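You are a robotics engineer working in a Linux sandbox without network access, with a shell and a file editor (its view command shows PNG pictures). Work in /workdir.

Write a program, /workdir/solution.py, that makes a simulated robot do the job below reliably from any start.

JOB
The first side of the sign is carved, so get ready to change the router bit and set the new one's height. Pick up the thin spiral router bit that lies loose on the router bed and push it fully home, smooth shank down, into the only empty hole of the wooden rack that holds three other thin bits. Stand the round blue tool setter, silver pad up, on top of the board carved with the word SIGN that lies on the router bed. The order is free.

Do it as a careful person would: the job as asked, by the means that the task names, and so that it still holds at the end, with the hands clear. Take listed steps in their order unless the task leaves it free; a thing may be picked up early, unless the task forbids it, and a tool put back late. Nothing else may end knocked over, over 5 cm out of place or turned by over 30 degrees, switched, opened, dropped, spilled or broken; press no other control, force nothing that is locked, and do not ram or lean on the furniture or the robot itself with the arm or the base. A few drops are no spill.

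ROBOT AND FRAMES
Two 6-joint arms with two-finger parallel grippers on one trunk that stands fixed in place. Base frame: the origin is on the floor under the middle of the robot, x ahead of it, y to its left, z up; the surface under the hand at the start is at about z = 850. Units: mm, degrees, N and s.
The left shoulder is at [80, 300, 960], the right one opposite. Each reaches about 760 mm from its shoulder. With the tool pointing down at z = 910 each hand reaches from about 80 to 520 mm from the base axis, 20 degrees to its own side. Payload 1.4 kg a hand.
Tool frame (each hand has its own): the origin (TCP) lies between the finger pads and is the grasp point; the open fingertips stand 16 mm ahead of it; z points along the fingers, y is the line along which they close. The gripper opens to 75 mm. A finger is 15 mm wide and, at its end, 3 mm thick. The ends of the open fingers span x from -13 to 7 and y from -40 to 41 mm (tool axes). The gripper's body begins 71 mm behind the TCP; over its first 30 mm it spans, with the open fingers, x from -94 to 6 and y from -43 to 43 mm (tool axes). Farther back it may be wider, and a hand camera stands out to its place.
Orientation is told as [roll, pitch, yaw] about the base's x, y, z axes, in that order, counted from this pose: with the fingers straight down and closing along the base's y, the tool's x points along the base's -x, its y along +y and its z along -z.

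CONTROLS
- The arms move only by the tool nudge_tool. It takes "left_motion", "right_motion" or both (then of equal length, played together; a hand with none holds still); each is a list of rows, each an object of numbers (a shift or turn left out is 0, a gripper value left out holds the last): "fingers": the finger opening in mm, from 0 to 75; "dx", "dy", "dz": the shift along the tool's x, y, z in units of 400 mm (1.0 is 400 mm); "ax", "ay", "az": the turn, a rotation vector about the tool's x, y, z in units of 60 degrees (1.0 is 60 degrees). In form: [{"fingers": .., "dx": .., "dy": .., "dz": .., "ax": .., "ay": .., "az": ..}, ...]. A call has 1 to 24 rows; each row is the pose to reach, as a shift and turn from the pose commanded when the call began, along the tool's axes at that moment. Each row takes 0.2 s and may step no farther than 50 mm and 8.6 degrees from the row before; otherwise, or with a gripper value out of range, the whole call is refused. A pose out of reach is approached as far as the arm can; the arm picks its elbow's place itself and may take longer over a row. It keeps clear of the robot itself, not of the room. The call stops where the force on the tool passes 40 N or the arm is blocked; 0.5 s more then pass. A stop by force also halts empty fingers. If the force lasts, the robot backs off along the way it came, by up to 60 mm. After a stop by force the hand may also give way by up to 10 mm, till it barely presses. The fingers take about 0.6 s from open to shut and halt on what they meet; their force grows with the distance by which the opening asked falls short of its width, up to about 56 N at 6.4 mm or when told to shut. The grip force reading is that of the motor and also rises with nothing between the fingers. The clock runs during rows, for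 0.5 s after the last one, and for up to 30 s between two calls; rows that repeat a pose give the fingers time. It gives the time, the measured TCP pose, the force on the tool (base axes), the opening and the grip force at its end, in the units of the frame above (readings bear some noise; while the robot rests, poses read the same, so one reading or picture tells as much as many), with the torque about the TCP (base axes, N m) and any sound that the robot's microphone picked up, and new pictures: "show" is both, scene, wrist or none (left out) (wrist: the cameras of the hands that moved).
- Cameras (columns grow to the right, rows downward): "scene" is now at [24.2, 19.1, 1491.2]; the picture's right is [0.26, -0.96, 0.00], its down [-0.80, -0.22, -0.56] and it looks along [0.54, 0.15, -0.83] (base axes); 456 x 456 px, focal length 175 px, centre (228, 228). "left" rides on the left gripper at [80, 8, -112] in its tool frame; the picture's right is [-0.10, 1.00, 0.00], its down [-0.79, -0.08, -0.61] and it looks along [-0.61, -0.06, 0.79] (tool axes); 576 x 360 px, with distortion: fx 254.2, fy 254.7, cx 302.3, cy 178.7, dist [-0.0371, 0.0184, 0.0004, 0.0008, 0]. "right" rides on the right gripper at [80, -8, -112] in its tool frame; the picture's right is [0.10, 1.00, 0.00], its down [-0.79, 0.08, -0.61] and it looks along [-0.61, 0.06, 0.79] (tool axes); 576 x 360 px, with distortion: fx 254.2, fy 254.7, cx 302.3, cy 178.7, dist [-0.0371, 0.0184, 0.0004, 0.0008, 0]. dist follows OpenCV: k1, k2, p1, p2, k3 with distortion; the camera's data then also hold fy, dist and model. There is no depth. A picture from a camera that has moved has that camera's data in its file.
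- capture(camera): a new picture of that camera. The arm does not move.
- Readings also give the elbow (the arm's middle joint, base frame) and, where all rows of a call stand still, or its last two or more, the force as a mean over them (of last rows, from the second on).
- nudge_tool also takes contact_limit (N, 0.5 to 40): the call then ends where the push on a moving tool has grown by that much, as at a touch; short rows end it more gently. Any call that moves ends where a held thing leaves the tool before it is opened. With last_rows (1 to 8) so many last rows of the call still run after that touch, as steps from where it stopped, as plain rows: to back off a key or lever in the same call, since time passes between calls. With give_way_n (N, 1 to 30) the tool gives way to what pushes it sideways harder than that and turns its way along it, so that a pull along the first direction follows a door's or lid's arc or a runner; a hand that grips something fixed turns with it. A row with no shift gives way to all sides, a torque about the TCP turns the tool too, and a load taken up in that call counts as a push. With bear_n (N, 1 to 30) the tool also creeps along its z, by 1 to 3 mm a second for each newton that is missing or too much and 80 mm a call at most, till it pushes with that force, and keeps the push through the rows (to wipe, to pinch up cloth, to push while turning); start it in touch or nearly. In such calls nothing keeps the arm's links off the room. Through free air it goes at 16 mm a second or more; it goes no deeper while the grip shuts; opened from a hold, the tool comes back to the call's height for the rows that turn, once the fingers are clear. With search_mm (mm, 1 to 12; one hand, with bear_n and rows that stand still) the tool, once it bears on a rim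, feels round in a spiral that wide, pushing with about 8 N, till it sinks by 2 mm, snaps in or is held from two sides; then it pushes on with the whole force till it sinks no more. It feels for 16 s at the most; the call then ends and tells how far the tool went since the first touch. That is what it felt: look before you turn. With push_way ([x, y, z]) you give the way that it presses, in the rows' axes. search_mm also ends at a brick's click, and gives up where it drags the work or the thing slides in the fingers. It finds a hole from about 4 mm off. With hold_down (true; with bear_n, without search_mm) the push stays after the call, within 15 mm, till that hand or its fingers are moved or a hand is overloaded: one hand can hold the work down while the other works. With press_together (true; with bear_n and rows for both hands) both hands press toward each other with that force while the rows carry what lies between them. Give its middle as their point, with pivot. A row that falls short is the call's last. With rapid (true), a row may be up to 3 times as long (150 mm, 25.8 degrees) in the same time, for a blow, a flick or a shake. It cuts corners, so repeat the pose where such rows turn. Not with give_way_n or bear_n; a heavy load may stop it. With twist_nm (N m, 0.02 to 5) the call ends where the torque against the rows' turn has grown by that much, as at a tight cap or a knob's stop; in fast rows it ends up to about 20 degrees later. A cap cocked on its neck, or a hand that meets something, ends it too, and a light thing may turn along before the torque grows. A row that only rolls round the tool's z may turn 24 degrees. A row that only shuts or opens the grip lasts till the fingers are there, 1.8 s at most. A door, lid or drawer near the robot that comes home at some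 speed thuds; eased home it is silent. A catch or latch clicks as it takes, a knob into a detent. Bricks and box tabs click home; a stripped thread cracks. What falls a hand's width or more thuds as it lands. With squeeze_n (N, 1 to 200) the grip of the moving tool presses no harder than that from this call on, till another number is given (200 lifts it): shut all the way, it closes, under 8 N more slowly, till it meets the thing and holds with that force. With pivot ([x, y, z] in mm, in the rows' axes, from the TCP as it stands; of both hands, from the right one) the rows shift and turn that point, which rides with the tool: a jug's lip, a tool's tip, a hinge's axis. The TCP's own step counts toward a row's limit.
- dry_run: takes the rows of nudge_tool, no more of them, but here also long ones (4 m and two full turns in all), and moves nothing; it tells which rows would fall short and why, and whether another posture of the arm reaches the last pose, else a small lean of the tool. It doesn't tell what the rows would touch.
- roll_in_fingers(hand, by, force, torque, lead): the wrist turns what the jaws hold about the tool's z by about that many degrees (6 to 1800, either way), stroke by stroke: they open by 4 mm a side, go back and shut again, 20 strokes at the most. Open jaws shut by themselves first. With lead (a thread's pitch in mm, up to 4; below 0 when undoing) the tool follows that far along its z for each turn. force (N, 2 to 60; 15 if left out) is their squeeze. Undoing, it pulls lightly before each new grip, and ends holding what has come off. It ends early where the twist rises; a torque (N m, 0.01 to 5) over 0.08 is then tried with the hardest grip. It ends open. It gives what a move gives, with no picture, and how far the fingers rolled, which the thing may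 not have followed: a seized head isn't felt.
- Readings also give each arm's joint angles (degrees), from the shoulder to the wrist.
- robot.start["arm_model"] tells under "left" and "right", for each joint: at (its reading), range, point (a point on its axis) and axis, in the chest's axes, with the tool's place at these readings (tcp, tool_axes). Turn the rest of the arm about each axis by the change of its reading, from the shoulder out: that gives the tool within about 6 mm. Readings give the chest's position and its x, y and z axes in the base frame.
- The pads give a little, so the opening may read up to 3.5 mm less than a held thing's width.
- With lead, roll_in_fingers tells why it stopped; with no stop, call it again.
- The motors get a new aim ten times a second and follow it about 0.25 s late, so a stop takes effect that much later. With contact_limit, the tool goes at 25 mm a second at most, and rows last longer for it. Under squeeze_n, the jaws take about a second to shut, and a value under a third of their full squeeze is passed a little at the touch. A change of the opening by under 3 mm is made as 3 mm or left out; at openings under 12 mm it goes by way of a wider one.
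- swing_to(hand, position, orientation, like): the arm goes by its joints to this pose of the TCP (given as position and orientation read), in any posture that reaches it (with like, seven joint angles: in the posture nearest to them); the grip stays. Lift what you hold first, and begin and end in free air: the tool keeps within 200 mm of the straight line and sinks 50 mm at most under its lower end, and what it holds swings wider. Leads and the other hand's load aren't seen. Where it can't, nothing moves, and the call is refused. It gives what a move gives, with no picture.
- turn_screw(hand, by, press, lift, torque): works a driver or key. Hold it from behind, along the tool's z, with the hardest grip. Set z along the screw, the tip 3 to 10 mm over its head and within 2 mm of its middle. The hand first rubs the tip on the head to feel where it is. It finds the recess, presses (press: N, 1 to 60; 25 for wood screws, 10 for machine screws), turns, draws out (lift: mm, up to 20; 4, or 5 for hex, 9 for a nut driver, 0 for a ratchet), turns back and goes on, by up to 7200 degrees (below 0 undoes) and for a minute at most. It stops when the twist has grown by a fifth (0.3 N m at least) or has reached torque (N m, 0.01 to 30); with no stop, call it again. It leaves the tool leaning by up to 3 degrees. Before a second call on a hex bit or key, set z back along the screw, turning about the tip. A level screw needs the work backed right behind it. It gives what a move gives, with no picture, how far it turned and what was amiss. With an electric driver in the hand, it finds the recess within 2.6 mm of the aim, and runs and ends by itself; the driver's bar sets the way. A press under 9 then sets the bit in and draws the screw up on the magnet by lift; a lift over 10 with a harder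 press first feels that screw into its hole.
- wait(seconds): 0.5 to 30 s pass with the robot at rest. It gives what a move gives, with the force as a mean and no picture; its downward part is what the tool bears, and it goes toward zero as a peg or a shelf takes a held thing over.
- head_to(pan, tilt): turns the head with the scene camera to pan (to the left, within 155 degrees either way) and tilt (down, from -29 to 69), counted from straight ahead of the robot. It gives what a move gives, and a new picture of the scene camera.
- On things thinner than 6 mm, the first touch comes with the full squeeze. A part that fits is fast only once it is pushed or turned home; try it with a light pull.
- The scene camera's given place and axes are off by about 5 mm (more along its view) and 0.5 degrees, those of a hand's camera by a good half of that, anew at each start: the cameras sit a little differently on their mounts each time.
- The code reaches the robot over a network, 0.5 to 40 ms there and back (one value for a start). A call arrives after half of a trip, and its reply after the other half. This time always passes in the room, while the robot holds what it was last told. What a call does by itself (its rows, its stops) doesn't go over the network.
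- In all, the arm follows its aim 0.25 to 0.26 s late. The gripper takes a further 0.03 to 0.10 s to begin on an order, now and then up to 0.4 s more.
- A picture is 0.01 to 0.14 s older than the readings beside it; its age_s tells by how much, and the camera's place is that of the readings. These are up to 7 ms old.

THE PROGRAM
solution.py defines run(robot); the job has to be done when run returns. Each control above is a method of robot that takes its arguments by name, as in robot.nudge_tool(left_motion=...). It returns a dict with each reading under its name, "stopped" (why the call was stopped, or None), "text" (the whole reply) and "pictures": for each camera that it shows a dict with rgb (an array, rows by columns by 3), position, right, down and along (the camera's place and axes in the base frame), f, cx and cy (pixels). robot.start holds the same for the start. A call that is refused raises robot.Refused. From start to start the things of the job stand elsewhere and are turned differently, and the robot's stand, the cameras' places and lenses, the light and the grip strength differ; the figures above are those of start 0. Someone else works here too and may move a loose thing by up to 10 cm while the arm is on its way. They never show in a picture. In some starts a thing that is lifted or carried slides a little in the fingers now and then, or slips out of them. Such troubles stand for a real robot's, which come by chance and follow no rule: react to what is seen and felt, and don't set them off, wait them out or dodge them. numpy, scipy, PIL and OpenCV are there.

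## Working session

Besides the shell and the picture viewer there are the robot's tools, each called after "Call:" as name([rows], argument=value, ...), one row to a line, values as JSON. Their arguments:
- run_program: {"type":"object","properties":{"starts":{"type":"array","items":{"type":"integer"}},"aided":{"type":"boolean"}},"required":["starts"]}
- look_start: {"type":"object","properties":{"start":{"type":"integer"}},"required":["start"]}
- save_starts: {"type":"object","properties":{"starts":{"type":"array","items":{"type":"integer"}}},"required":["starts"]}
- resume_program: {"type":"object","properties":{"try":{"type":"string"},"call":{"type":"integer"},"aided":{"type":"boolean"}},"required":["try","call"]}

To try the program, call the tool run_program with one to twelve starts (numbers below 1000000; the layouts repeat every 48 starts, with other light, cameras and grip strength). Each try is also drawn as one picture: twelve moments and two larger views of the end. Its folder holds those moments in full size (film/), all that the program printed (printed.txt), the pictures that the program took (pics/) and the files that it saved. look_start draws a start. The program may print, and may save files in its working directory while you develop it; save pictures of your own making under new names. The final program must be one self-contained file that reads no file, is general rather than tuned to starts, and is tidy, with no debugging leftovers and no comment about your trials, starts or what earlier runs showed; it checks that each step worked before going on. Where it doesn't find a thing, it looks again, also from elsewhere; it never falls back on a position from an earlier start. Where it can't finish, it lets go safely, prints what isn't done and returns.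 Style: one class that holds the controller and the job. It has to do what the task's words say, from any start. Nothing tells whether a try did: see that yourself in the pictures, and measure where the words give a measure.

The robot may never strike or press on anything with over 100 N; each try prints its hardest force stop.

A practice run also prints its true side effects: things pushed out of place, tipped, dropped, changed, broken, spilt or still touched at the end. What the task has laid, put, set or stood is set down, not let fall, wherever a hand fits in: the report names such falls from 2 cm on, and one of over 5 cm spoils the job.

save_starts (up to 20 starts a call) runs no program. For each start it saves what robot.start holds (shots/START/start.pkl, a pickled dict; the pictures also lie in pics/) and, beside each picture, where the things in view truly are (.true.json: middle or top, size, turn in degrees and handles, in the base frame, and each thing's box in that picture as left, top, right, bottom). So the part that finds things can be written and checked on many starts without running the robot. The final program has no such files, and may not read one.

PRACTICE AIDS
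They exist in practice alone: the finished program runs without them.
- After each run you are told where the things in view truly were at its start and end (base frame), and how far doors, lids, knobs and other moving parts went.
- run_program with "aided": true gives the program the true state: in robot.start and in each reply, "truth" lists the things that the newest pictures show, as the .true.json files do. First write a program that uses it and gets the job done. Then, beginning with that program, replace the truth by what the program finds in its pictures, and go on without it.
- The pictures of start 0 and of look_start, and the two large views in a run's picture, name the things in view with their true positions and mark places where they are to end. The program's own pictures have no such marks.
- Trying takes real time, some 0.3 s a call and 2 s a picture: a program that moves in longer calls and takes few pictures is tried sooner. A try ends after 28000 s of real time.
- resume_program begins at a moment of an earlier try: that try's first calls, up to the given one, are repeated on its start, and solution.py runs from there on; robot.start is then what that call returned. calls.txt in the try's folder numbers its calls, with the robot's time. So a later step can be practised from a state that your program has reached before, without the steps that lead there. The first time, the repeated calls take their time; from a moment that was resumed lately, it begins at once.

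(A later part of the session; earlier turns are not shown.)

```bash
cd /workdir; mkdir -p v; cat > up.py <<'E'
import sys,cv2
p=sys.argv[1]; s=float(sys.argv[2]); im=cv2.imread(p)
if len(sys.argv)>4:
    x0,y0,x1,y1=map(int,sys.argv[4:8]); im=im[y0:y1,x0:x1]
cv2.imwrite(sys.argv[3],cv2.resize(im,None,fx=s,fy=s,interpolation=cv2.INTER_CUBIC))
E
ls shots/3/pics; python3 up.py shots/3/pics/000_scene.png 4 v/a.png 90 120 400 340;  python3 up.py shots/3/pics/000_right.png 2 v/b.png; python3 - <<'E'
import json
for s in (3,7,22):
  for c in ['scene','left','right']:
    for t in json.load(open(f'/workdir/shots/{s}/pics/000_{c}.true.json'))['things']:
        if c=='right' or s==3 and c=='scene': print(s,c,t)
E
```

```text
000_left.json
000_left.png
000_left.true.json
000_right.json
000_right.png
000_right.true.json
000_scene.json
000_scene.png
000_scene.true.json
3 scene {'name': 'spiral router bit', 'centre': [419.0, -180.0, 852.0], 'size': [3.0, 3.0, 38.0], 'yaw': 90.0, 'tilt': 90, 'foot_top_z': [850.0, 853.0]}
3 scene {'name': 'front bit rack hole', 'top': [430.0, -278.0, 854.0], 'size': [4.0, 4.0], 'yaw': 180.0}
3 scene {'name': 'tool setter', 'centre': [409.0, 127.0, 858.0], 'size': [54.0, 54.0, 16.0], 'yaw': 33.0, 'tilt': 0, 'foot_top_z': [850.0, 866.0], 'box': [208, 217, 222, 230]}
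3 scene {'name': 'carved sign', 'centre': [485.0, 397.0, 856.0], 'size': [221.0, 192.0, 12.0], 'yaw': 77.0, 'tilt': 0, 'foot_top_z': [850.0, 862.0], 'box': [125, 173, 190, 226]}
3 scene {'name': 'engraving router bit', 'centre': [430.0, -306.0, 873.0], 'size': [3.0, 3.0, 38.0], 'yaw': 180.0, 'tilt': 180, 'foot_top_z': [854.0, 892.0]}
3 scene {'name': 'bit rack', 'centre': [430.0, -320.0, 860.0], 'size': [40.0, 122.0, 20.0], 'yaw': 180.0, 'tilt': 0, 'foot_top_z': [850.0, 870.0], 'box': [320, 229, 360, 247]}
3 scene {'name': 'ball-nose router bit', 'centre': [430.0, -334.0, 873.0], 'size': [3.0, 3.0, 38.0], 'yaw': 180.0, 'tilt': 180, 'foot_top_z': [854.0, 892.0]}
3 scene {'name': 'tool setter pad', 'centre': [409.0, 127.0, 868.0], 'moves': 'slides', 'axis': [0.0, 0.0, -1.0], 'now': -0.0, 'shut_open': [0.0, 3.0], 'box': [210, 218, 219, 226]}
3 scene {'name': 'forward jog key', 'centre': [570.0, -453.0, 903.0], 'handles': [[570.0, -453.0, 906.0]], 'moves': 'slides', 'axis': [0.0, 0.0, -1.0], 'now': -0.0, 'shut_open': [0.0, 3.0]}
3 scene {'name': 'collet spanner', 'centre': [623.0, -348.0, 852.0], 'size': [155.0, 36.0, 4.0], 'yaw': 0.0, 'tilt': 0, 'foot_top_z': [850.0, 854.0], 'box': [335, 184, 345, 205]}
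3 scene {'name': 'locating pin', 'centre': [560.0, -125.0, 876.0], 'size': [6.0, 6.0, 40.0], 'yaw': -90.0, 'tilt': 0, 'foot_top_z': [856.0, 896.0]}
3 scene {'name': 'hold-down clamp', 'centre': [611.0, 171.0, 860.0], 'size': [30.0, 66.0, 20.0], 'yaw': 91.0, 'tilt': 0, 'foot_top_z': [850.0, 869.0], 'box': [210, 174, 220, 188]}
3 scene {'name': 'locating pin', 'centre': [590.0, -125.0, 876.0], 'size': [6.0, 6.0, 40.0], 'yaw': -90.0, 'tilt': 0, 'foot_top_z': [856.0, 896.0]}
3 scene {'name': 'down jog key', 'centre': [566.0, -508.0, 903.0], 'handles': [[566.0, -508.0, 906.0]], 'moves': 'slides', 'axis': [0.0, 0.0, -1.0], 'now': -0.0, 'shut_open': [0.0, 3.0]}
3 scene {'name': 'right jog key', 'centre': [595.0, -480.0, 903.0], 'handles': [[595.0, -480.0, 906.0]], 'moves': 'slides', 'axis': [0.0, 0.0, -1.0], 'now': -0.0, 'shut_open': [0.0, 3.0]}
3 scene {'name': 'back jog key', 'centre': [620.0, -453.0, 903.0], 'handles': [[620.0, -453.0, 906.0]], 'moves': 'slides', 'axis': [0.0, 0.0, -1.0], 'now': -0.0, 'shut_open': [0.0, 3.0]}
3 right {'name': 'spiral router bit', 'centre': [419.0, -180.0, 852.0], 'size': [3.0, 3.0, 38.0], 'yaw': 90.0, 'tilt': 90, 'foot_top_z': [850.0, 853.0], 'box': [453, 156, 483, 197]}
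3 right {'name': 'front bit rack hole', 'top': [430.0, -278.0, 854.0], 'size': [4.0, 4.0], 'yaw': 180.0}
3 right {'name': 'tool setter', 'centre': [409.0, 127.0, 858.0], 'size': [54.0, 54.0, 16.0], 'yaw': 33.0, 'tilt': 0, 'foot_top_z': [850.0, 866.0]}
3 right {'name': 'carved sign', 'centre': [485.0, 397.0, 856.0], 'size': [221.0, 192.0, 12.0], 'yaw': 77.0, 'tilt': 0, 'foot_top_z': [850.0, 862.0]}
3 right {'name': 'engraving router bit', 'centre': [430.0, -306.0, 873.0], 'size': [3.0, 3.0, 38.0], 'yaw': 180.0, 'tilt': 180, 'foot_top_z': [854.0, 892.0], 'box': [290, 192, 296, 220]}
3 right {'name': 'bit rack', 'centre': [430.0, -320.0, 860.0], 'size': [40.0, 122.0, 20.0], 'yaw': 180.0, 'tilt': 0, 'foot_top_z': [850.0, 870.0], 'box': [174, 145, 365, 218]}
3 right {'name': 'ball-nose router bit', 'centre': [430.0, -334.0, 873.0], 'size': [3.0, 3.0, 38.0], 'yaw': 180.0, 'tilt': 180, 'foot_top_z': [854.0, 892.0], 'box': [244, 190, 254, 217]}
3 right {'name': 'tool setter pad', 'centre': [409.0, 127.0, 868.0], 'moves': 'slides', 'axis': [0.0, 0.0, -1.0], 'now': -0.0, 'shut_open': [0.0, 3.0]}
3 right {'name': 'forward jog key', 'centre': [570.0, -453.0, 903.0], 'handles': [[570.0, -453.0, 906.0]], 'moves': 'slides', 'axis': [0.0, 0.0, -1.0], 'now': -0.0, 'shut_open': [0.0, 3.0], 'box': [107, 311, 136, 327]}
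3 right {'name': 'collet spanner', 'centre': [623.0, -348.0, 852.0], 'size': [155.0, 36.0, 4.0], 'yaw': 0.0, 'tilt': 0, 'foot_top_z': [850.0, 854.0], 'box': [238, 260, 254, 263]}
3 right {'name': 'locating pin', 'centre': [560.0, -125.0, 876.0], 'size': [6.0, 6.0, 40.0], 'yaw': -90.0, 'tilt': 0, 'foot_top_z': [856.0, 896.0], 'box': [456, 295, 472, 322]}
3 right {'name': 'hold-down clamp', 'centre': [611.0, 171.0, 860.0], 'size': [30.0, 66.0, 20.0], 'yaw': 91.0, 'tilt': 0, 'foot_top_z': [850.0, 869.0]}
3 right {'name': 'locating pin', 'centre': [590.0, -125.0, 876.0], 'size': [6.0, 6.0, 40.0], 'yaw': -90.0, 'tilt': 0, 'foot_top_z': [856.0, 896.0], 'box': [444, 308, 457, 333]}
3 right {'name': 'down jog key', 'centre': [566.0, -508.0, 903.0], 'handles': [[566.0, -508.0, 906.0]], 'moves': 'slides', 'axis': [0.0, 0.0, -1.0], 'now': -0.0, 'shut_open': [0.0, 3.0], 'box': [38, 307, 76, 323]}
3 right {'name': 'right jog key', 'centre': [595.0, -480.0, 903.0], 'handles': [[595.0, -480.0, 906.0]], 'moves': 'slides', 'axis': [0.0, 0.0, -1.0], 'now': -0.0, 'shut_open': [0.0, 3.0], 'box': [89, 321, 119, 335]}
3 right {'name': 'back jog key', 'centre': [620.0, -453.0, 903.0], 'handles': [[620.0, -453.0, 906.0]], 'moves': 'slides', 'axis': [0.0, 0.0, -1.0], 'now': -0.0, 'shut_open': [0.0, 3.0], 'box': [128, 332, 154, 344]}
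7 right {'name': 'spiral router bit', 'centre': [419.0, -130.0, 852.0], 'size': [3.0, 3.0, 38.0], 'yaw': 90.0, 'tilt': 90, 'foot_top_z': [850.0, 853.0], 'box': [508, 159, 545, 202]}
7 right {'name': 'front bit rack hole', 'top': [430.0, -228.0, 854.0], 'size': [4.0, 4.0], 'yaw': 180.0}
7 right {'name': 'tool setter', 'centre': [363.0, 170.0, 858.0], 'size': [54.0, 54.0, 16.0], 'yaw': -18.0, 'tilt': 0, 'foot_top_z': [850.0, 866.0]}
7 right {'name': 'carved sign', 'centre': [372.0, 495.0, 856.0], 'size': [221.0, 192.0, 12.0], 'yaw': 91.0, 'tilt': 0, 'foot_top_z': [850.0, 862.0]}
7 right {'name': 'ball-nose router bit', 'centre': [430.0, -284.0, 873.0], 'size': [3.0, 3.0, 38.0], 'yaw': 180.0, 'tilt': 180, 'foot_top_z': [854.0, 892.0], 'box': [315, 191, 320, 217]}
7 right {'name': 'fine router bit', 'centre': [430.0, -312.0, 873.0], 'size': [3.0, 3.0, 38.0], 'yaw': 180.0, 'tilt': 180, 'foot_top_z': [854.0, 892.0], 'box': [271, 187, 278, 215]}
7 right {'name': 'bit rack', 'centre': [430.0, -270.0, 860.0], 'size': [40.0, 122.0, 20.0], 'yaw': 180.0, 'tilt': 0, 'foot_top_z': [850.0, 870.0], 'box': [247, 147, 436, 217]}
7 right {'name': 'engraving router bit', 'centre': [430.0, -256.0, 873.0], 'size': [3.0, 3.0, 38.0], 'yaw': 180.0, 'tilt': 180, 'foot_top_z': [854.0, 892.0], 'box': [355, 194, 361, 217]}
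7 right {'name': 'tool setter pad', 'centre': [363.0, 170.0, 868.0], 'moves': 'slides', 'axis': [0.0, 0.0, -1.0], 'now': -0.0, 'shut_open': [0.0, 3.0]}
7 right {'name': 'wing nut', 'centre': [609.0, 221.0, 876.0], 'size': [29.0, 27.0, 13.0], 'yaw': -90.0, 'tilt': 0, 'foot_top_z': [869.0, 882.0]}
7 right {'name': 'hold-down clamp', 'centre': [611.0, 221.0, 860.0], 'size': [30.0, 66.0, 20.0], 'yaw': 91.0, 'tilt': 0, 'foot_top_z': [850.0, 869.0]}
7 right {'name': 'collet spanner', 'centre': [623.0, -298.0, 852.0], 'size': [155.0, 36.0, 4.0], 'yaw': 0.0, 'tilt': 0, 'foot_top_z': [850.0, 854.0]}
7 right {'name': 'down jog key', 'centre': [566.0, -458.0, 903.0], 'handles': [[566.0, -458.0, 906.0]], 'moves': 'slides', 'axis': [0.0, 0.0, -1.0], 'now': -0.0, 'shut_open': [0.0, 3.0], 'box': [92, 306, 124, 322]}
7 right {'name': 'right jog key', 'centre': [595.0, -430.0, 903.0], 'handles': [[595.0, -430.0, 906.0]], 'moves': 'slides', 'axis': [0.0, 0.0, -1.0], 'now': -0.0, 'shut_open': [0.0, 3.0], 'box': [135, 322, 162, 337]}
7 right {'name': 'home key', 'centre': [649.0, -403.0, 903.0], 'handles': [[649.0, -403.0, 906.0]], 'moves': 'slides', 'axis': [0.0, 0.0, -1.0], 'now': -0.0, 'shut_open': [0.0, 3.0], 'box': [171, 350, 180, 356]}
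7 right {'name': 'locating pin', 'centre': [560.0, -75.0, 876.0], 'size': [6.0, 6.0, 40.0], 'yaw': -90.0, 'tilt': 0, 'foot_top_z': [856.0, 896.0], 'box': [498, 300, 520, 329]}
22 right {'name': 'spiral router bit', 'centre': [419.0, -230.0, 852.0], 'size': [3.0, 3.0, 38.0], 'yaw': 90.0, 'tilt': 90, 'foot_top_z': [850.0, 853.0], 'box': [397, 150, 415, 189]}
22 right {'name': 'front bit rack hole', 'top': [430.0, -328.0, 854.0], 'size': [4.0, 4.0], 'yaw': 180.0}
22 right {'name': 'tool setter', 'centre': [297.0, 151.0, 858.0], 'size': [54.0, 54.0, 16.0], 'yaw': 78.0, 'tilt': 0, 'foot_top_z': [850.0, 866.0]}
22 right {'name': 'carved sign', 'centre': [453.0, 326.0, 856.0], 'size': [221.0, 192.0, 12.0], 'yaw': -101.0, 'tilt': 0, 'foot_top_z': [850.0, 862.0]}
22 right {'name': 'bit rack', 'centre': [430.0, -370.0, 860.0], 'size': [40.0, 122.0, 20.0], 'yaw': 180.0, 'tilt': 0, 'foot_top_z': [850.0, 870.0], 'box': [96, 143, 294, 217]}
22 right {'name': 'ball-nose router bit', 'centre': [430.0, -384.0, 873.0], 'size': [3.0, 3.0, 38.0], 'yaw': 180.0, 'tilt': 180, 'foot_top_z': [854.0, 892.0], 'box': [167, 186, 181, 203]}
22 right {'name': 'fine router bit', 'centre': [430.0, -412.0, 873.0], 'size': [3.0, 3.0, 38.0], 'yaw': 180.0, 'tilt': 180, 'foot_top_z': [854.0, 892.0], 'box': [116, 184, 140, 211]}
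22 right {'name': 'tool setter pad', 'centre': [297.0, 151.0, 868.0], 'moves': 'slides', 'axis': [0.0, 0.0, -1.0], 'now': -0.0, 'shut_open': [0.0, 3.0]}
22 right {'name': 'pin block', 'centre': [605.0, -175.0, 860.0], 'size': [40.0, 130.0, 20.0], 'yaw': -90.0, 'tilt': 0, 'foot_top_z': [850.0, 870.0]}
22 right {'name': 'collet spanner', 'centre': [623.0, -398.0, 852.0], 'size': [155.0, 36.0, 4.0], 'yaw': 0.0, 'tilt': 0, 'foot_top_z': [850.0, 854.0]}
22 right {'name': 'left jog key', 'centre': [595.0, -476.0, 903.0], 'handles': [[595.0, -476.0, 906.0]], 'moves': 'slides', 'axis': [0.0, 0.0, -1.0], 'now': -0.0, 'shut_open': [0.0, 3.0], 'box': [93, 331, 124, 346]}
22 right {'name': 'forward jog key', 'centre': [570.0, -503.0, 903.0], 'handles': [[570.0, -503.0, 906.0]], 'moves': 'slides', 'axis': [0.0, 0.0, -1.0], 'now': -0.0, 'shut_open': [0.0, 3.0], 'box': [47, 317, 84, 335]}
22 right {'name': 'wing nut', 'centre': [609.0, 121.0, 876.0], 'size': [29.0, 27.0, 13.0], 'yaw': -90.0, 'tilt': 0, 'foot_top_z': [869.0, 882.0]}
22 right {'name': 'hold-down clamp', 'centre': [611.0, 121.0, 860.0], 'size': [30.0, 66.0, 20.0], 'yaw': 91.0, 'tilt': 0, 'foot_top_z': [850.0, 869.0]}
22 right {'name': 'clamp bolt', 'centre': [609.0, 121.0, 863.0], 'size': [18.0, 22.0, 54.0], 'yaw': -90.0, 'tilt': 0, 'foot_top_z': [836.0, 889.0]}
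22 right {'name': 'back jog key', 'centre': [620.0, -503.0, 903.0], 'handles': [[620.0, -503.0, 906.0]], 'moves': 'slides', 'axis': [0.0, 0.0, -1.0], 'now': -0.0, 'shut_open': [0.0, 3.0], 'box': [76, 341, 106, 355]}
```

View /workdir/v/a.png

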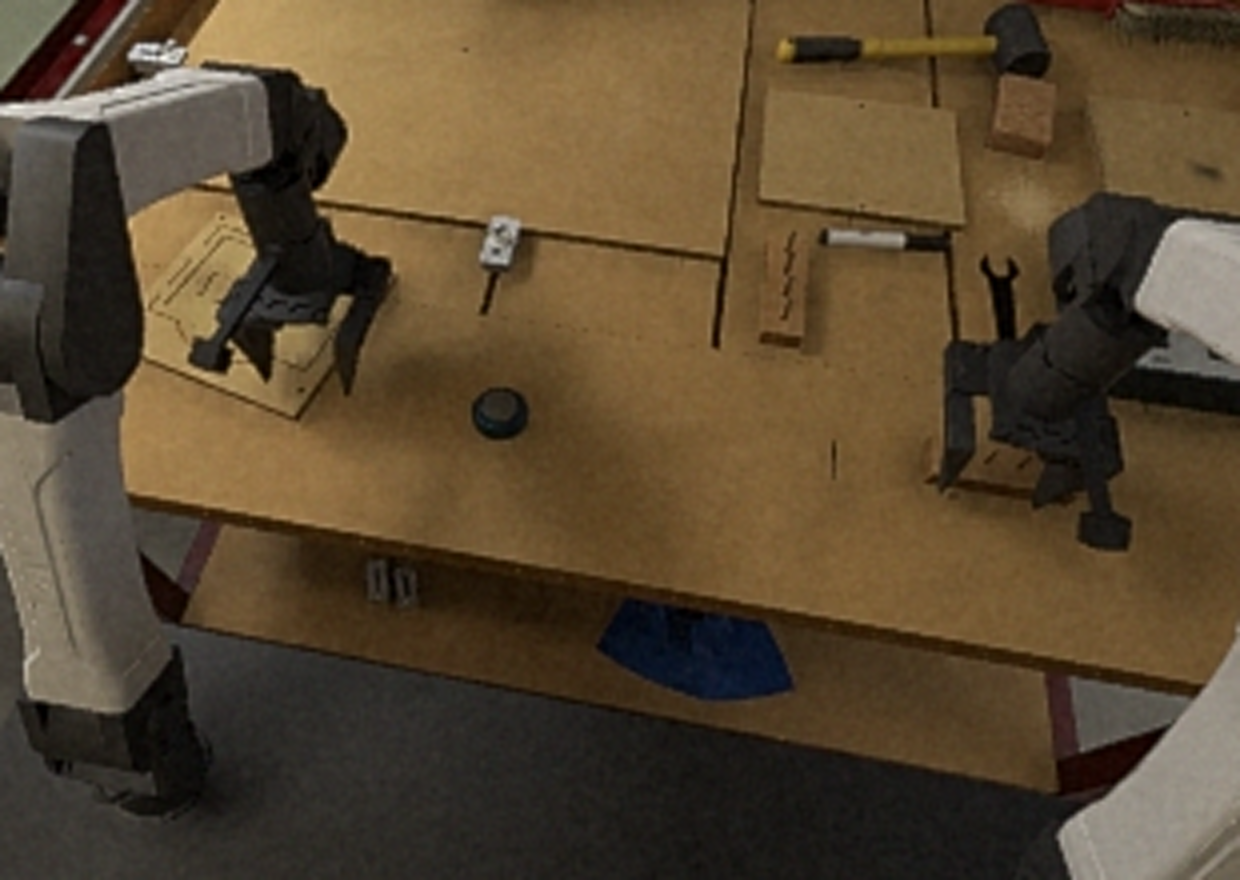

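View /workdir/v/b.png

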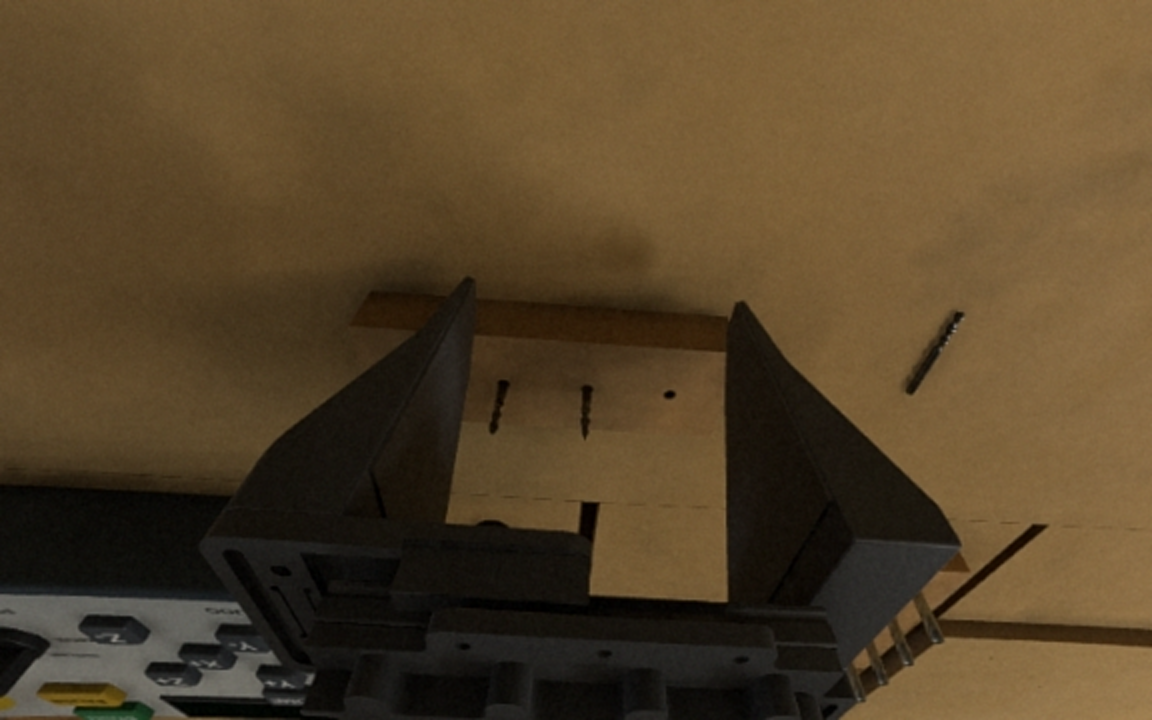

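```bash
cd /workdir; cat > kin.py <<'E'
import numpy as np, pickle
from scipy.spatial.transform import Rotation as Rot
R0=np.diag([-1.,1,-1])
def rv(v): return Rot.from_rotvec(v).as_matrix()
def from_rpy(o): return Rot.from_euler('xyz',o,degrees=True).as_matrix()@R0
def to_rpy(R): return Rot.from_matrix(R@R0).as_euler('xyz',degrees=True)
def tool(az,tilt,roll=0):
    """tool tilted toward azimuth az by tilt, camera below (roll 0) or on top (roll 180)"""
    return Rot.from_euler('ZYZ',[az,-tilt,roll],degrees=True).as_matrix()@R0
class Kin:
    def __init__(s,start,h):
        m=start['arm_model'][h]; k=[0,1,3,4,5,6]
        s.at=np.array(m['at'])[k]; s.rng=np.array(m['range'])[k]; c=np.array(start['chest position'])
        s.pt=np.array(m['point'])[k]+c; s.ax=np.array(m['axis'])[k]; s.ax/=np.linalg.norm(s.ax,axis=1)[:,None]
        s.tcp=np.array(m['tcp'])+c; s.R=Rot.from_matrix(np.array(m['tool_axes']).T).as_matrix()
    def fk(s,q,jac=False):
        R=np.eye(3); t=np.zeros(3); P=[];A=[]
        for i in range(6):
            P.append(R@s.pt[i]+t);A.append(R@s.ax[i])
            r=rv(s.ax[i]*np.radians(q[i]-s.at[i])); t=t+R@(s.pt[i]-r@s.pt[i]); R=R@r
        p=R@s.tcp+t
        if jac: return p,R@s.R,np.array(P),np.array(A)
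        return p,R@s.R
    def ik(s,p,R,q0=None):
        q=np.array(s.at if q0 is None else q0,float)
        for it in range(60):
            pp,RR,P,A=s.fk(q,True)
            e=np.r_[p-pp,200*Rot.from_matrix(R@RR.T).as_rotvec()]
            if np.linalg.norm(e)<.05: break
            J=np.vstack([np.cross(A,pp-P).T,200*A.T])
            d=np.degrees(np.linalg.solve(J.T@J+100*np.eye(6),J.T@e)); d*=min(1,20/np.abs(d).max())
            q=np.clip(q+d,s.rng[:,0],s.rng[:,1])
        return q,np.linalg.norm(e)
E
cat > t1.py <<'E'
from kin import *
st=pickle.load(open('shots/0/start.pkl','rb')); K=Kin(st,'right')
np.set_printoptions(precision=0,suppress=True,linewidth=200)
print(K.fk(K.at), from_rpy(st['right_orientation']).round(3))
for hx,hy in [(430,-228),(430,-328),(480,-278),(530,-328),(580,-278),(630,-228),(630,-328)]:
    print('hole',hx,hy)
    for a in (20,30,40,45):
        R=tool(0,a); p=np.array([hx-22,hy+98,851.])-16*R[:,2]
        print('  pick',a,*K.ik(p,R))
    for b in (45,50):
      for az in (-120,-105,-90,-75):
        R=tool(az,b,180); p=np.array([hx,hy,895.])-14*R[:,2]
        q,e=K.ik(p,R,[-20,40,90,60,90,-80]); q2,e2=K.ik(p,R,[-20,40,90,60,90,80])
        if e2<e:q,e=q2,e2
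        print('  ins',b,az,q,round(e))
E
python3 t1.py
```

```text
(array([ 396., -300.,  884.]), array([[-1., -0., -0.],
       [-0.,  1., -0.],
       [ 0., -0., -1.]])) [[-1. -0. -0.]
 [-0.  1. -0.]
 [ 0. -0. -1.]]
hole 430 -228
  pick 20 [ 27.  21. 106.  35.  99.  26.] 0.00106302048714775
  pick 30 [ 30.  14. 118.  22. 104.  27.] 0.003578187315114868
  pick 40 [ 33.   9. 128.   7. 110.  26.] 0.0011266880324761256
  pick 45 [ 34.   8. 134.  -1. 113.  26.] 0.002683030731435904
  ins 45 -120 [ 25.  66.  31.  88. 115. -29.] 191
  ins 45 -105 [ 29.  71.  26.  88. 121. -37.] 148
  ins 45 -90 [ 32.  52.  67.  88. 127. -49.] 4
  ins 45 -75 [ 34.  40.  87.  71. 132. -64.] 0
  ins 50 -120 [ 26.  78.  11.  88. 116. -26.] 153
  ins 50 -105 [ 30.  77.  13.  88. 124. -35.] 179
  ins 50 -90 [ 33.  56.  64.  88. 130. -45.] 25
  ins 50 -75 [ 35.  43.  85.  74. 136. -60.] 0
hole 430 -328
  pick 20 [ 12.  14. 116.  31.  94.  11.] 0.011145217866001252
  pick 30 [ 13.   6. 128.  17.  97.  12.] 0.001139299829931624
  pick 40 [ 15.   1. 139.   1.  99.  11.] 0.0003560271533308648
  pick 45 [ 16.  -1. 144.  -7. 101.  11.] 0.005071324430175395
  ins 45 -120 [ 14.  65.  41.  88. 121. -37.] 103
  ins 45 -105 [ 17.  50.  70.  87. 127. -49.] 0
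  ins 45 -90 [ 19.  39.  89.  70. 132. -63.] 0
  ins 45 -75 [ 21.  28. 107.  51. 135. -82.] 0
  ins 50 -120 [ 14.  75.  17.  88. 124. -34.] 187
  ins 50 -105 [ 18.  54.  67.  88. 130. -45.] 17
  ins 50 -90 [ 21.  42.  88.  73. 136. -60.] 0
  ins 50 -75 [ 22.  30. 107.  51. 139. -79.] 0
hole 480 -278
  pick 20 [18. 26. 99. 36. 96. 17.] 0.009018664538144809
  pick 30 [ 19.  19. 112.  21.  99.  17.] 0.0006745744966035731
  pick 40 [ 21.  13. 124.   4. 103.  16.] 0.00031895083078344727
  pick 45 [ 22.  12. 130.  -4. 105.  16.] 0.0013441555225059269
  ins 45 -120 [ 18.  79.  10.  88. 119. -35.] 122
  ins 45 -105 [ 21.  75.  18.  88. 125. -45.] 98
  ins 45 -90 [ 23.  55.  60.  86. 131. -59.] 0
  ins 45 -75 [ 25.  42.  84.  64. 134. -76.] 0
  ins 50 -120 [ 19.  80.  10.  88. 122. -33.] 138
  ins 50 -105 [ 22.  77.  17.  88. 129. -43.] 102
  ins 50 -90 [ 24.  59.  57.  88. 134. -55.] 10
  ins 50 -75 [ 26.  44.  83.  65. 139. -73.] 0
hole 530 -328
  pick 20 [ 9. 34. 87. 40. 93.  9.] 0.0012167098311423995
  pick 30 [ 10.  26. 102.  23.  95.   9.] 0.00022287294682145123
  pick 40 [ 11.  20. 116.   5.  97.   8.] 0.029073479116651167
  pick 45 [ 11.  18. 122.  -4.  98.   8.] 0.0008326327261391634
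  ins 45 -120 [ 12.  79.  10.  88. 123. -43.] 107
  ins 45 -105 [ 14.  80.  10.  88. 129. -54.] 63
  ins 45 -90 [ 16.  63.  45.  87. 133. -69.] 0
  ins 45 -75 [ 16.  46.  76.  59. 135. -88.] 0
  ins 50 -120 [ 12.  80.  10.  88. 127. -41.] 119
  ins 50 -105 [ 15.  81.  10.  88. 133. -52.] 75
  ins 50 -90 [ 16.  66.  42.  88. 137. -65.] 12
  ins 50 -75 [ 17.  47.  77.  59. 140. -86.] 0
hole 580 -278
  pick 20 [14. 48. 62. 50. 95. 13.] 0.0024364084377427498
  pick 30 [15. 38. 82. 30. 97. 13.] 0.024729007481635933
  pick 40 [ 16.  31.  98.  12. 100.  13.] 0.007527912737145681
  pick 45 [ 17.  29. 105.   2. 102.  12.] 0.0005543829381914972
  ins 45 -120 [ 15.  79.  10.  88. 122. -42.] 121
  ins 45 -105 [ 18.  80.  10.  88. 128. -55.] 87
  ins 45 -90 [ 19.  81.   8.  88. 133. -67.] 51
  ins 45 -75 [ 20.  68.  35.  82. 135. -83.] 0
  ins 50 -120 [ 16.  81.  10.  88. 125. -41.] 133
  ins 50 -105 [ 18.  81.  10.  88. 132. -52.] 96
  ins 50 -90 [ 20.  81.  11.  88. 137. -66.] 47
  ins 50 -75 [ 21.  70.  34.  83. 140. -81.] 0
hole 630 -228
  pick 20 [18. 77.  6. 76. 96. 17.] 12.928994919427746
  pick 30 [19. 55. 52. 44. 99. 17.] 0.021027617049669184
  pick 40 [ 20.  45.  75.  22. 103.  16.] 0.005227318785365399
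  pick 45 [ 21.  42.  83.  12. 104.  15.] 0.027791554156872393
  ins 45 -120 [ 18.  80.  10.  88. 119. -41.] 152
  ins 45 -105 [ 21.  81.  10.  88. 127. -55.] 116
  ins 45 -90 [ 22.  75.  22.  80. 132. -67.] 85
  ins 45 -75 [ 23.  73.  25.  79. 135. -83.] 40
  ins 50 -120 [ 19.  81.  10.  88. 121. -39.] 164
  ins 50 -105 [ 21.  82.  10.  88. 131. -53.] 125
  ins 50 -90 [ 23.  85.   5.  88. 136. -65.] 88
  ins 50 -75 [ 24.  74.  26.  79. 140. -82.] 41
hole 630 -328
  pick 20 [ 8. 63. 34. 63. 93.  7.] 0.014653786945533822
  pick 30 [ 8. 48. 66. 37. 94.  7.] 0.044940634608873355
  pick 40 [ 9. 39. 85. 16. 95.  7.] 0.0036430015899516074
  pick 45 [ 9. 36. 93.  6. 96.  6.] 0.032033791931934494
  ins 45 -120 [ 10.  80.  10.  88. 126. -51.] 125
  ins 45 -105 [ 12.  81.  10.  88. 131. -64.] 89
  ins 45 -90 [ 13.  73.  27.  79. 134. -78.] 52
  ins 45 -75 [ 13.  74.  22.  80. 135. -94.] 13
  ins 50 -120 [ 11.  82.  10.  88. 130. -49.] 133
  ins 50 -105 [ 13.  82.  11.  88. 136. -63.] 93
  ins 50 -90 [ 14.  76.  22.  80. 139. -76.] 59
  ins 50 -75 [ 14.  76.  22.  79. 140. -93.] 10
```

```bash
cd /workdir; cat > lib.py <<'E'
import cv2, pickle, time
class Ctl:
    def __init__(s,robot,start=None):
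        s.r=robot; s.now=robot.start; s.log=[]; s.n=0
        s.cmd={h:s.pose(h) for h in ('left','right')}
    def pose(s,h): return np.array(s.now[h+'_position'],float),from_rpy(s.now[h+'_orientation'])
    def take(s,o):
        if 'left_position' in o: s.now=o
        return o
    def rows(s,h,rows,**k):
        o=s.take(s.r.nudge_tool(**{h+'_motion':rows},**k))
        if o['stopped']: print('STOP',o['stopped'])
        return o
    def step(s,h,dp,dR=None,n=None,fingers=None,hold=0,**k):
        p,R=s.pose(h); d=R.T@np.array(dp,float); a=np.zeros(3) if dR is None else R.T@Rot.from_matrix(dR).as_rotvec(degrees=True)
        n=n or int(max(1,np.ceil(np.linalg.norm(d)/35),np.ceil(np.linalg.norm(a)/8)))
        rows=[]
        for i in list(range(1,n+1))+[n]*hold:
            r=dict(zip(('dx','dy','dz','ax','ay','az'),map(float,np.r_[d/400,a/60]*i/n)))
            if fingers is not None: r['fingers']=fingers
            rows.append(r)
        return s.rows(h,rows,**k)
    def go(s,h,p,R=None,fingers=None,it=2,**k):
        for i in range(it):
            p0,R0_=s.pose(h); R=R0_ if R is None else R
            o=s.step(h,np.array(p)-p0,R@R0_.T,fingers=fingers,**k)
            p1,R1=s.pose(h)
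            print(h,'go',np.round(p,1),'err',(p1-p).round(1),Rot.from_matrix(R1@R.T).as_rotvec(degrees=True).round(1),'F',o[h+'_wrist_force'],'q',o[h+'_joint angles'])
            if o['stopped']: break
        return o
    def snap(s,cam,name):
        o=s.r.capture(camera=cam); pic=o['pictures'][cam]
        rec=dict(name=name,cam=cam,pic=pic,truth=o.get('truth'),now={k:v for k,v in s.now.items() if k not in('pictures','truth')})
        pickle.dump(rec,open(f'{name}.pkl','wb')); cv2.imwrite(f'{name}.png',pic['rgb'][...,::-1])
        return o
E
cat > mk.sh <<'E'
#!/bin/bash
cat kin.py lib.py $1 > solution.py
E
chmod +x mk.sh
cat > e1.py <<'E'
def run(robot):
    c=Ctl(robot)
    c.go('right',[397,-300,980],tool(0,0))
    c.go('left',[397,300,980],tool(0,0))
    o=c.snap('scene','s0'); print(o.keys()); print(o['text'])
    c.go('right',[400,-180,960],tool(0,30))
    c.snap('right','r0')
    c.go('right',[400,-180,900],tool(0,40))
    c.snap('right','r1')
    c.step('right',[0,0,0],fingers=0,hold=4); print(c.now['text'])
    c.snap('right','r2')
    c.go('right',[400,-60,1000],tool(0,0))
    c.go('left',[330,80,1060],tool(-75,45))
    c.snap('left','l0')
    c.snap('scene','s1')
    c.step('right',[0,0,0],fingers=30,hold=4)
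    c.snap('left','l1')
    c.snap('right','r3')
E
./mk.sh e1.py
```

```text
(no output)
```

Call:
run_program(starts=[3], aided=true)

```text
start 3: the program ran to its end; ended at 17 s after 22 calls; force stops 0; side effects: none; picture: runs/005_start3/film.png
truly, at the start (base frame, mm): spiral router bit middle [419.0, -180.0, 852.0], turned 90.0 degrees; front bit rack hole top [430.0, -278.0, 854.0], turned 180.0 degrees; tool setter middle [409.0, 127.0, 858.0], turned 33.0 degrees; carved sign middle [485.0, 397.0, 856.0], turned 77.0 degrees; engraving router bit middle [430.0, -306.0, 873.0], turned 180.0 degrees; bit rack middle [430.0, -320.0, 860.0], turned 180.0 degrees; ball-nose router bit middle [430.0, -334.0, 873.0], turned 180.0 degrees; tool setter pad middle [409.0, 127.0, 868.0], slid to -0.0 (shut 0.0, open 3.0); forward jog key middle [570.0, -453.0, 903.0], slid to -0.0 (shut 0.0, open 3.0); collet spanner middle [623.0, -348.0, 852.0], turned 0.0 degrees; locating pin middle [560.0, -125.0, 876.0], turned -90.0 degrees; hold-down clamp middle [611.0, 171.0, 860.0], turned 91.0 degrees; locating pin middle [590.0, -125.0, 876.0], turned -90.0 degrees; down jog key middle [566.0, -508.0, 903.0], slid to -0.0 (shut 0.0, open 3.0); right jog key middle [595.0, -480.0, 903.0], slid to -0.0 (shut 0.0, open 3.0); back jog key middle [620.0, -453.0, 903.0], slid to -0.0 (shut 0.0, open 3.0)
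truly, at the end (base frame, mm): spiral router bit middle [419.0, -180.0, 852.0], turned 90.0 degrees; front bit rack hole top [430.0, -278.0, 854.0], turned 180.0 degrees; tool setter middle [409.0, 127.0, 858.0], turned 33.0 degrees; carved sign middle [485.0, 397.0, 856.0], turned 77.0 degrees; tool setter pad middle [409.0, 127.0, 868.0], slid to -0.0 (shut 0.0, open 3.0); locating pin middle [560.0, -125.0, 876.0], turned -90.0 degrees; locating pin middle [590.0, -125.0, 876.0], turned -90.0 degrees; pin block middle [605.0, -125.0, 860.0], turned -90.0 degrees; locating pin middle [620.0, -125.0, 876.0], turned -90.0 degrees; engraving router bit middle [430.0, -306.0, 873.0], turned 180.0 degrees; bit rack middle [430.0, -320.0, 860.0], turned 180.0 degrees; locating pin middle [650.0, -125.0, 876.0], turned -90.0 degrees; ball-nose router bit middle [430.0, -334.0, 873.0], turned 180.0 degrees; wing nut middle [609.0, 171.0, 876.0], turned -90.0 degrees; hold-down clamp middle [611.0, 171.0, 860.0], turned 91.0 degrees; clamp bolt middle [609.0, 171.0, 863.0], turned -90.0 degrees
truly, parts that move: tool setter pad slides from 0 (shut) to 3 (open) mm: -0 at the start, -0 to -0 on the way, -0 at the end; forward jog key slides from 0 (shut) to 3 (open) mm: -0 at the start, -0 to -0 on the way, -0 at the end; down jog key slides from 0 (shut) to 3 (open) mm: -0 at the start, -0 to -0 on the way, -0 at the end; right jog key slides from 0 (shut) to 3 (open) mm: -0 at the start, -0 to -0 on the way, -0 at the end; back jog key slides from 0 (shut) to 3 (open) mm: -0 at the start, -0 to -0 on the way, -0 at the end
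right go [ 397 -300  980] err [ 0.9 -0.9 -4.7] [-0.2  1.  -0.1] F [-4.1, -0.7, -3.4] q [-0.1, 25.6, 0.0, 74.3, 81.0, 90.2, 0.0]
right go [ 397 -300  980] err [0.9 0.2 1.2] [-0.1 -0.3 -0. ] F [6.4, -1.5, 1.7] q [0.0, 24.4, 0.0, 74.5, 80.8, 90.1, 0.1]
left go [397 300 980] err [-2.6  1.8 -3.8] [-0.   0.3  0.1] F [-7.4, 1.0, -4.2] q [-0.3, 24.2, 0.0, 76.1, 80.0, 90.0, -0.2]
left go [397 300 980] err [1.6 0.1 5.1] [-0.  -0.7 -0.1] F [1.8, 0.1, 1.8] q [0.0, 24.3, 0.0, 73.6, 81.3, 90.0, -0.1]
dict_keys(['stopped', 'text', 'taken', 'truth', 'pictures'])
taken
right go [ 400 -180  960] err [-2.6  0.2  4. ] [0.3 0.  0.5] F [3.8, 1.3, 2.1] q [22.1, 2.2, 0.0, 108.1, 41.4, 100.4, 19.1]
right go [ 400 -180  960] err [-0.3  0.1  3.8] [ 0.3 -0.7  0.2] F [1.2, -0.3, 2.6] q [22.2, 2.2, 0.0, 108.4, 40.6, 100.8, 19.3]
right go [ 400 -180  900] err [ 2.5  0.5 -2.9] [-0.2  0.1 -0.5] F [2.7, 0.9, -1.1] q [24.3, 1.1, 0.0, 129.0, 12.7, 105.8, 19.4]
right go [ 400 -180  900] err [ 1.2  0.6 -1.1] [-0.1 -0.1 -0.3] F [3.5, 0.3, -2.7] q [24.4, 0.5, 0.0, 129.2, 12.9, 105.6, 19.3]
time: 9.6
left_position: [398.5, 299.9, 985.0]
left_orientation: [0.0, -0.6, -0.1]
left_wrist_force: [-1.8, 0.4, -1.1]
left_mean force: [-2.02, 0.43, -0.37]
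left_moment: [-0.02, -0.03, 0.02]
left_grip_width: 75.0
left_finger_force: 0.1
left_joint angles: [0.0, 24.4, 0.0, 73.6, 81.4, 90.0, -0.1]
left_elbow: [189.1, 300.0, 1199.8]
right_position: [399.6, -179.9, 899.0]
right_orientation: [-0.1, -40.0, -0.1]
right_wrist_force: [2.1, 0.8, 0.1]
right_mean force: [2.79, 1.14, -0.14]
right_moment: [0.01, 0.03, -0.01]
right_grip_width: 0.0
right_finger_force: 41.7
right_joint angles: [24.3, 0.2, 0.0, 129.5, 12.9, 105.5, 19.2]
right_elbow: [79.0, -291.1, 1224.0]
right joints allow a turn about the tool's z of: [100.0, -140.0]
chest position: [-0.0, -0.0, 960.1]
chest axes: [[1.0, 0.0, 0.0], [0.0, 1.0, 0.0], [0.0, 0.0, 1.0]]
head pan, tilt: [10.9, 58.7]
right go [ 400  -60 1000] err [ -4.  -15.9  -7.3] [-0.2 -4.7  0.3] F [-4.6, -3.5, -2.1] q [31.5, 37.7, 0.0, 50.7, 87.7, 92.6, 31.1]
right go [ 400  -60 1000] err [ -4.5 -14.9  -8.2] [ 0.1 -4.4  0.4] F [-8.4, -5.8, -3.7] q [31.5, 37.9, 0.0, 50.7, 87.7, 92.2, 31.1]
left go [ 330   80 1060] err [ 3.3  0.8 -1.6] [0.4 0.6 0.8] F [5.7, -2.2, 4.6] q [28.6, -4.9, 0.0, 98.1, 52.7, 59.7, -36.0]
left go [ 330   80 1060] err [ 0.9 -0.6 -0.4] [ 0.  -0.1 -0.1] F [2.8, -0.2, 2.2] q [28.9, -5.7, 0.0, 98.8, 52.2, 59.4, -36.5]
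```

```bash
cd /workdir; ls runs/005_start3 runs/005_start3/*/; cat > mont.py <<'E'
import sys,cv2,numpy as np
out=sys.argv[1]; cols=int(sys.argv[2]); s=float(sys.argv[3]); ims=[cv2.imread(p) for p in sys.argv[4:]]
H=max(i.shape[0] for i in ims);W=max(i.shape[1] for i in ims)
rows=(len(ims)+cols-1)//cols; M=np.zeros((rows*H,cols*W,3),np.uint8)
for k,i in enumerate(ims): M[k//cols*H:k//cols*H+i.shape[0],k%cols*W:k%cols*W+i.shape[1]]=i
M=(255*(M/255.)**0.75).astype(np.uint8)
cv2.imwrite(out,cv2.resize(M,None,fx=s,fy=s,interpolation=cv2.INTER_CUBIC if s>1 else cv2.INTER_AREA))
E
d=runs/005_start3; f=$(dirname $(find $d -name r0.png)); python3 mont.py v/a.png 2 1.25 $f/r0.png $f/r1.png $f/r2.png $f/r3.png $f/l0.png $f/l1.png
```

```text
runs/005_start3:
calls.txt
film
film.png
l0.pkl
l0.png
l1.pkl
l1.png
pics
printed.txt
r0.pkl
r0.png
r1.pkl
r1.png
r2.pkl
r2.png
r3.pkl
r3.png
s0.pkl
s0.png
s1.pkl
s1.png
solution.py

runs/005_start3/film/:
00_0s.png
01_0s.png
02_4s.png
03_4s.png
04_10s.png
05_10s.png
06_15s.png
07_15s.png
08_16s.png
09_16s.png
10_17s.png
11_17s.png

runs/005_start3/pics/:
000_left.json
000_left.png
000_right.json
000_right.png
000_scene.json
000_scene.png
005_scene.json
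005_scene.png
008_right.json
008_right.png
011_right.json
011_right.png
014_right.json
014_right.png
020_left.json
020_left.png
021_scene.json
021_scene.png
023_left.json
023_left.png
024_right.json
024_right.png
```

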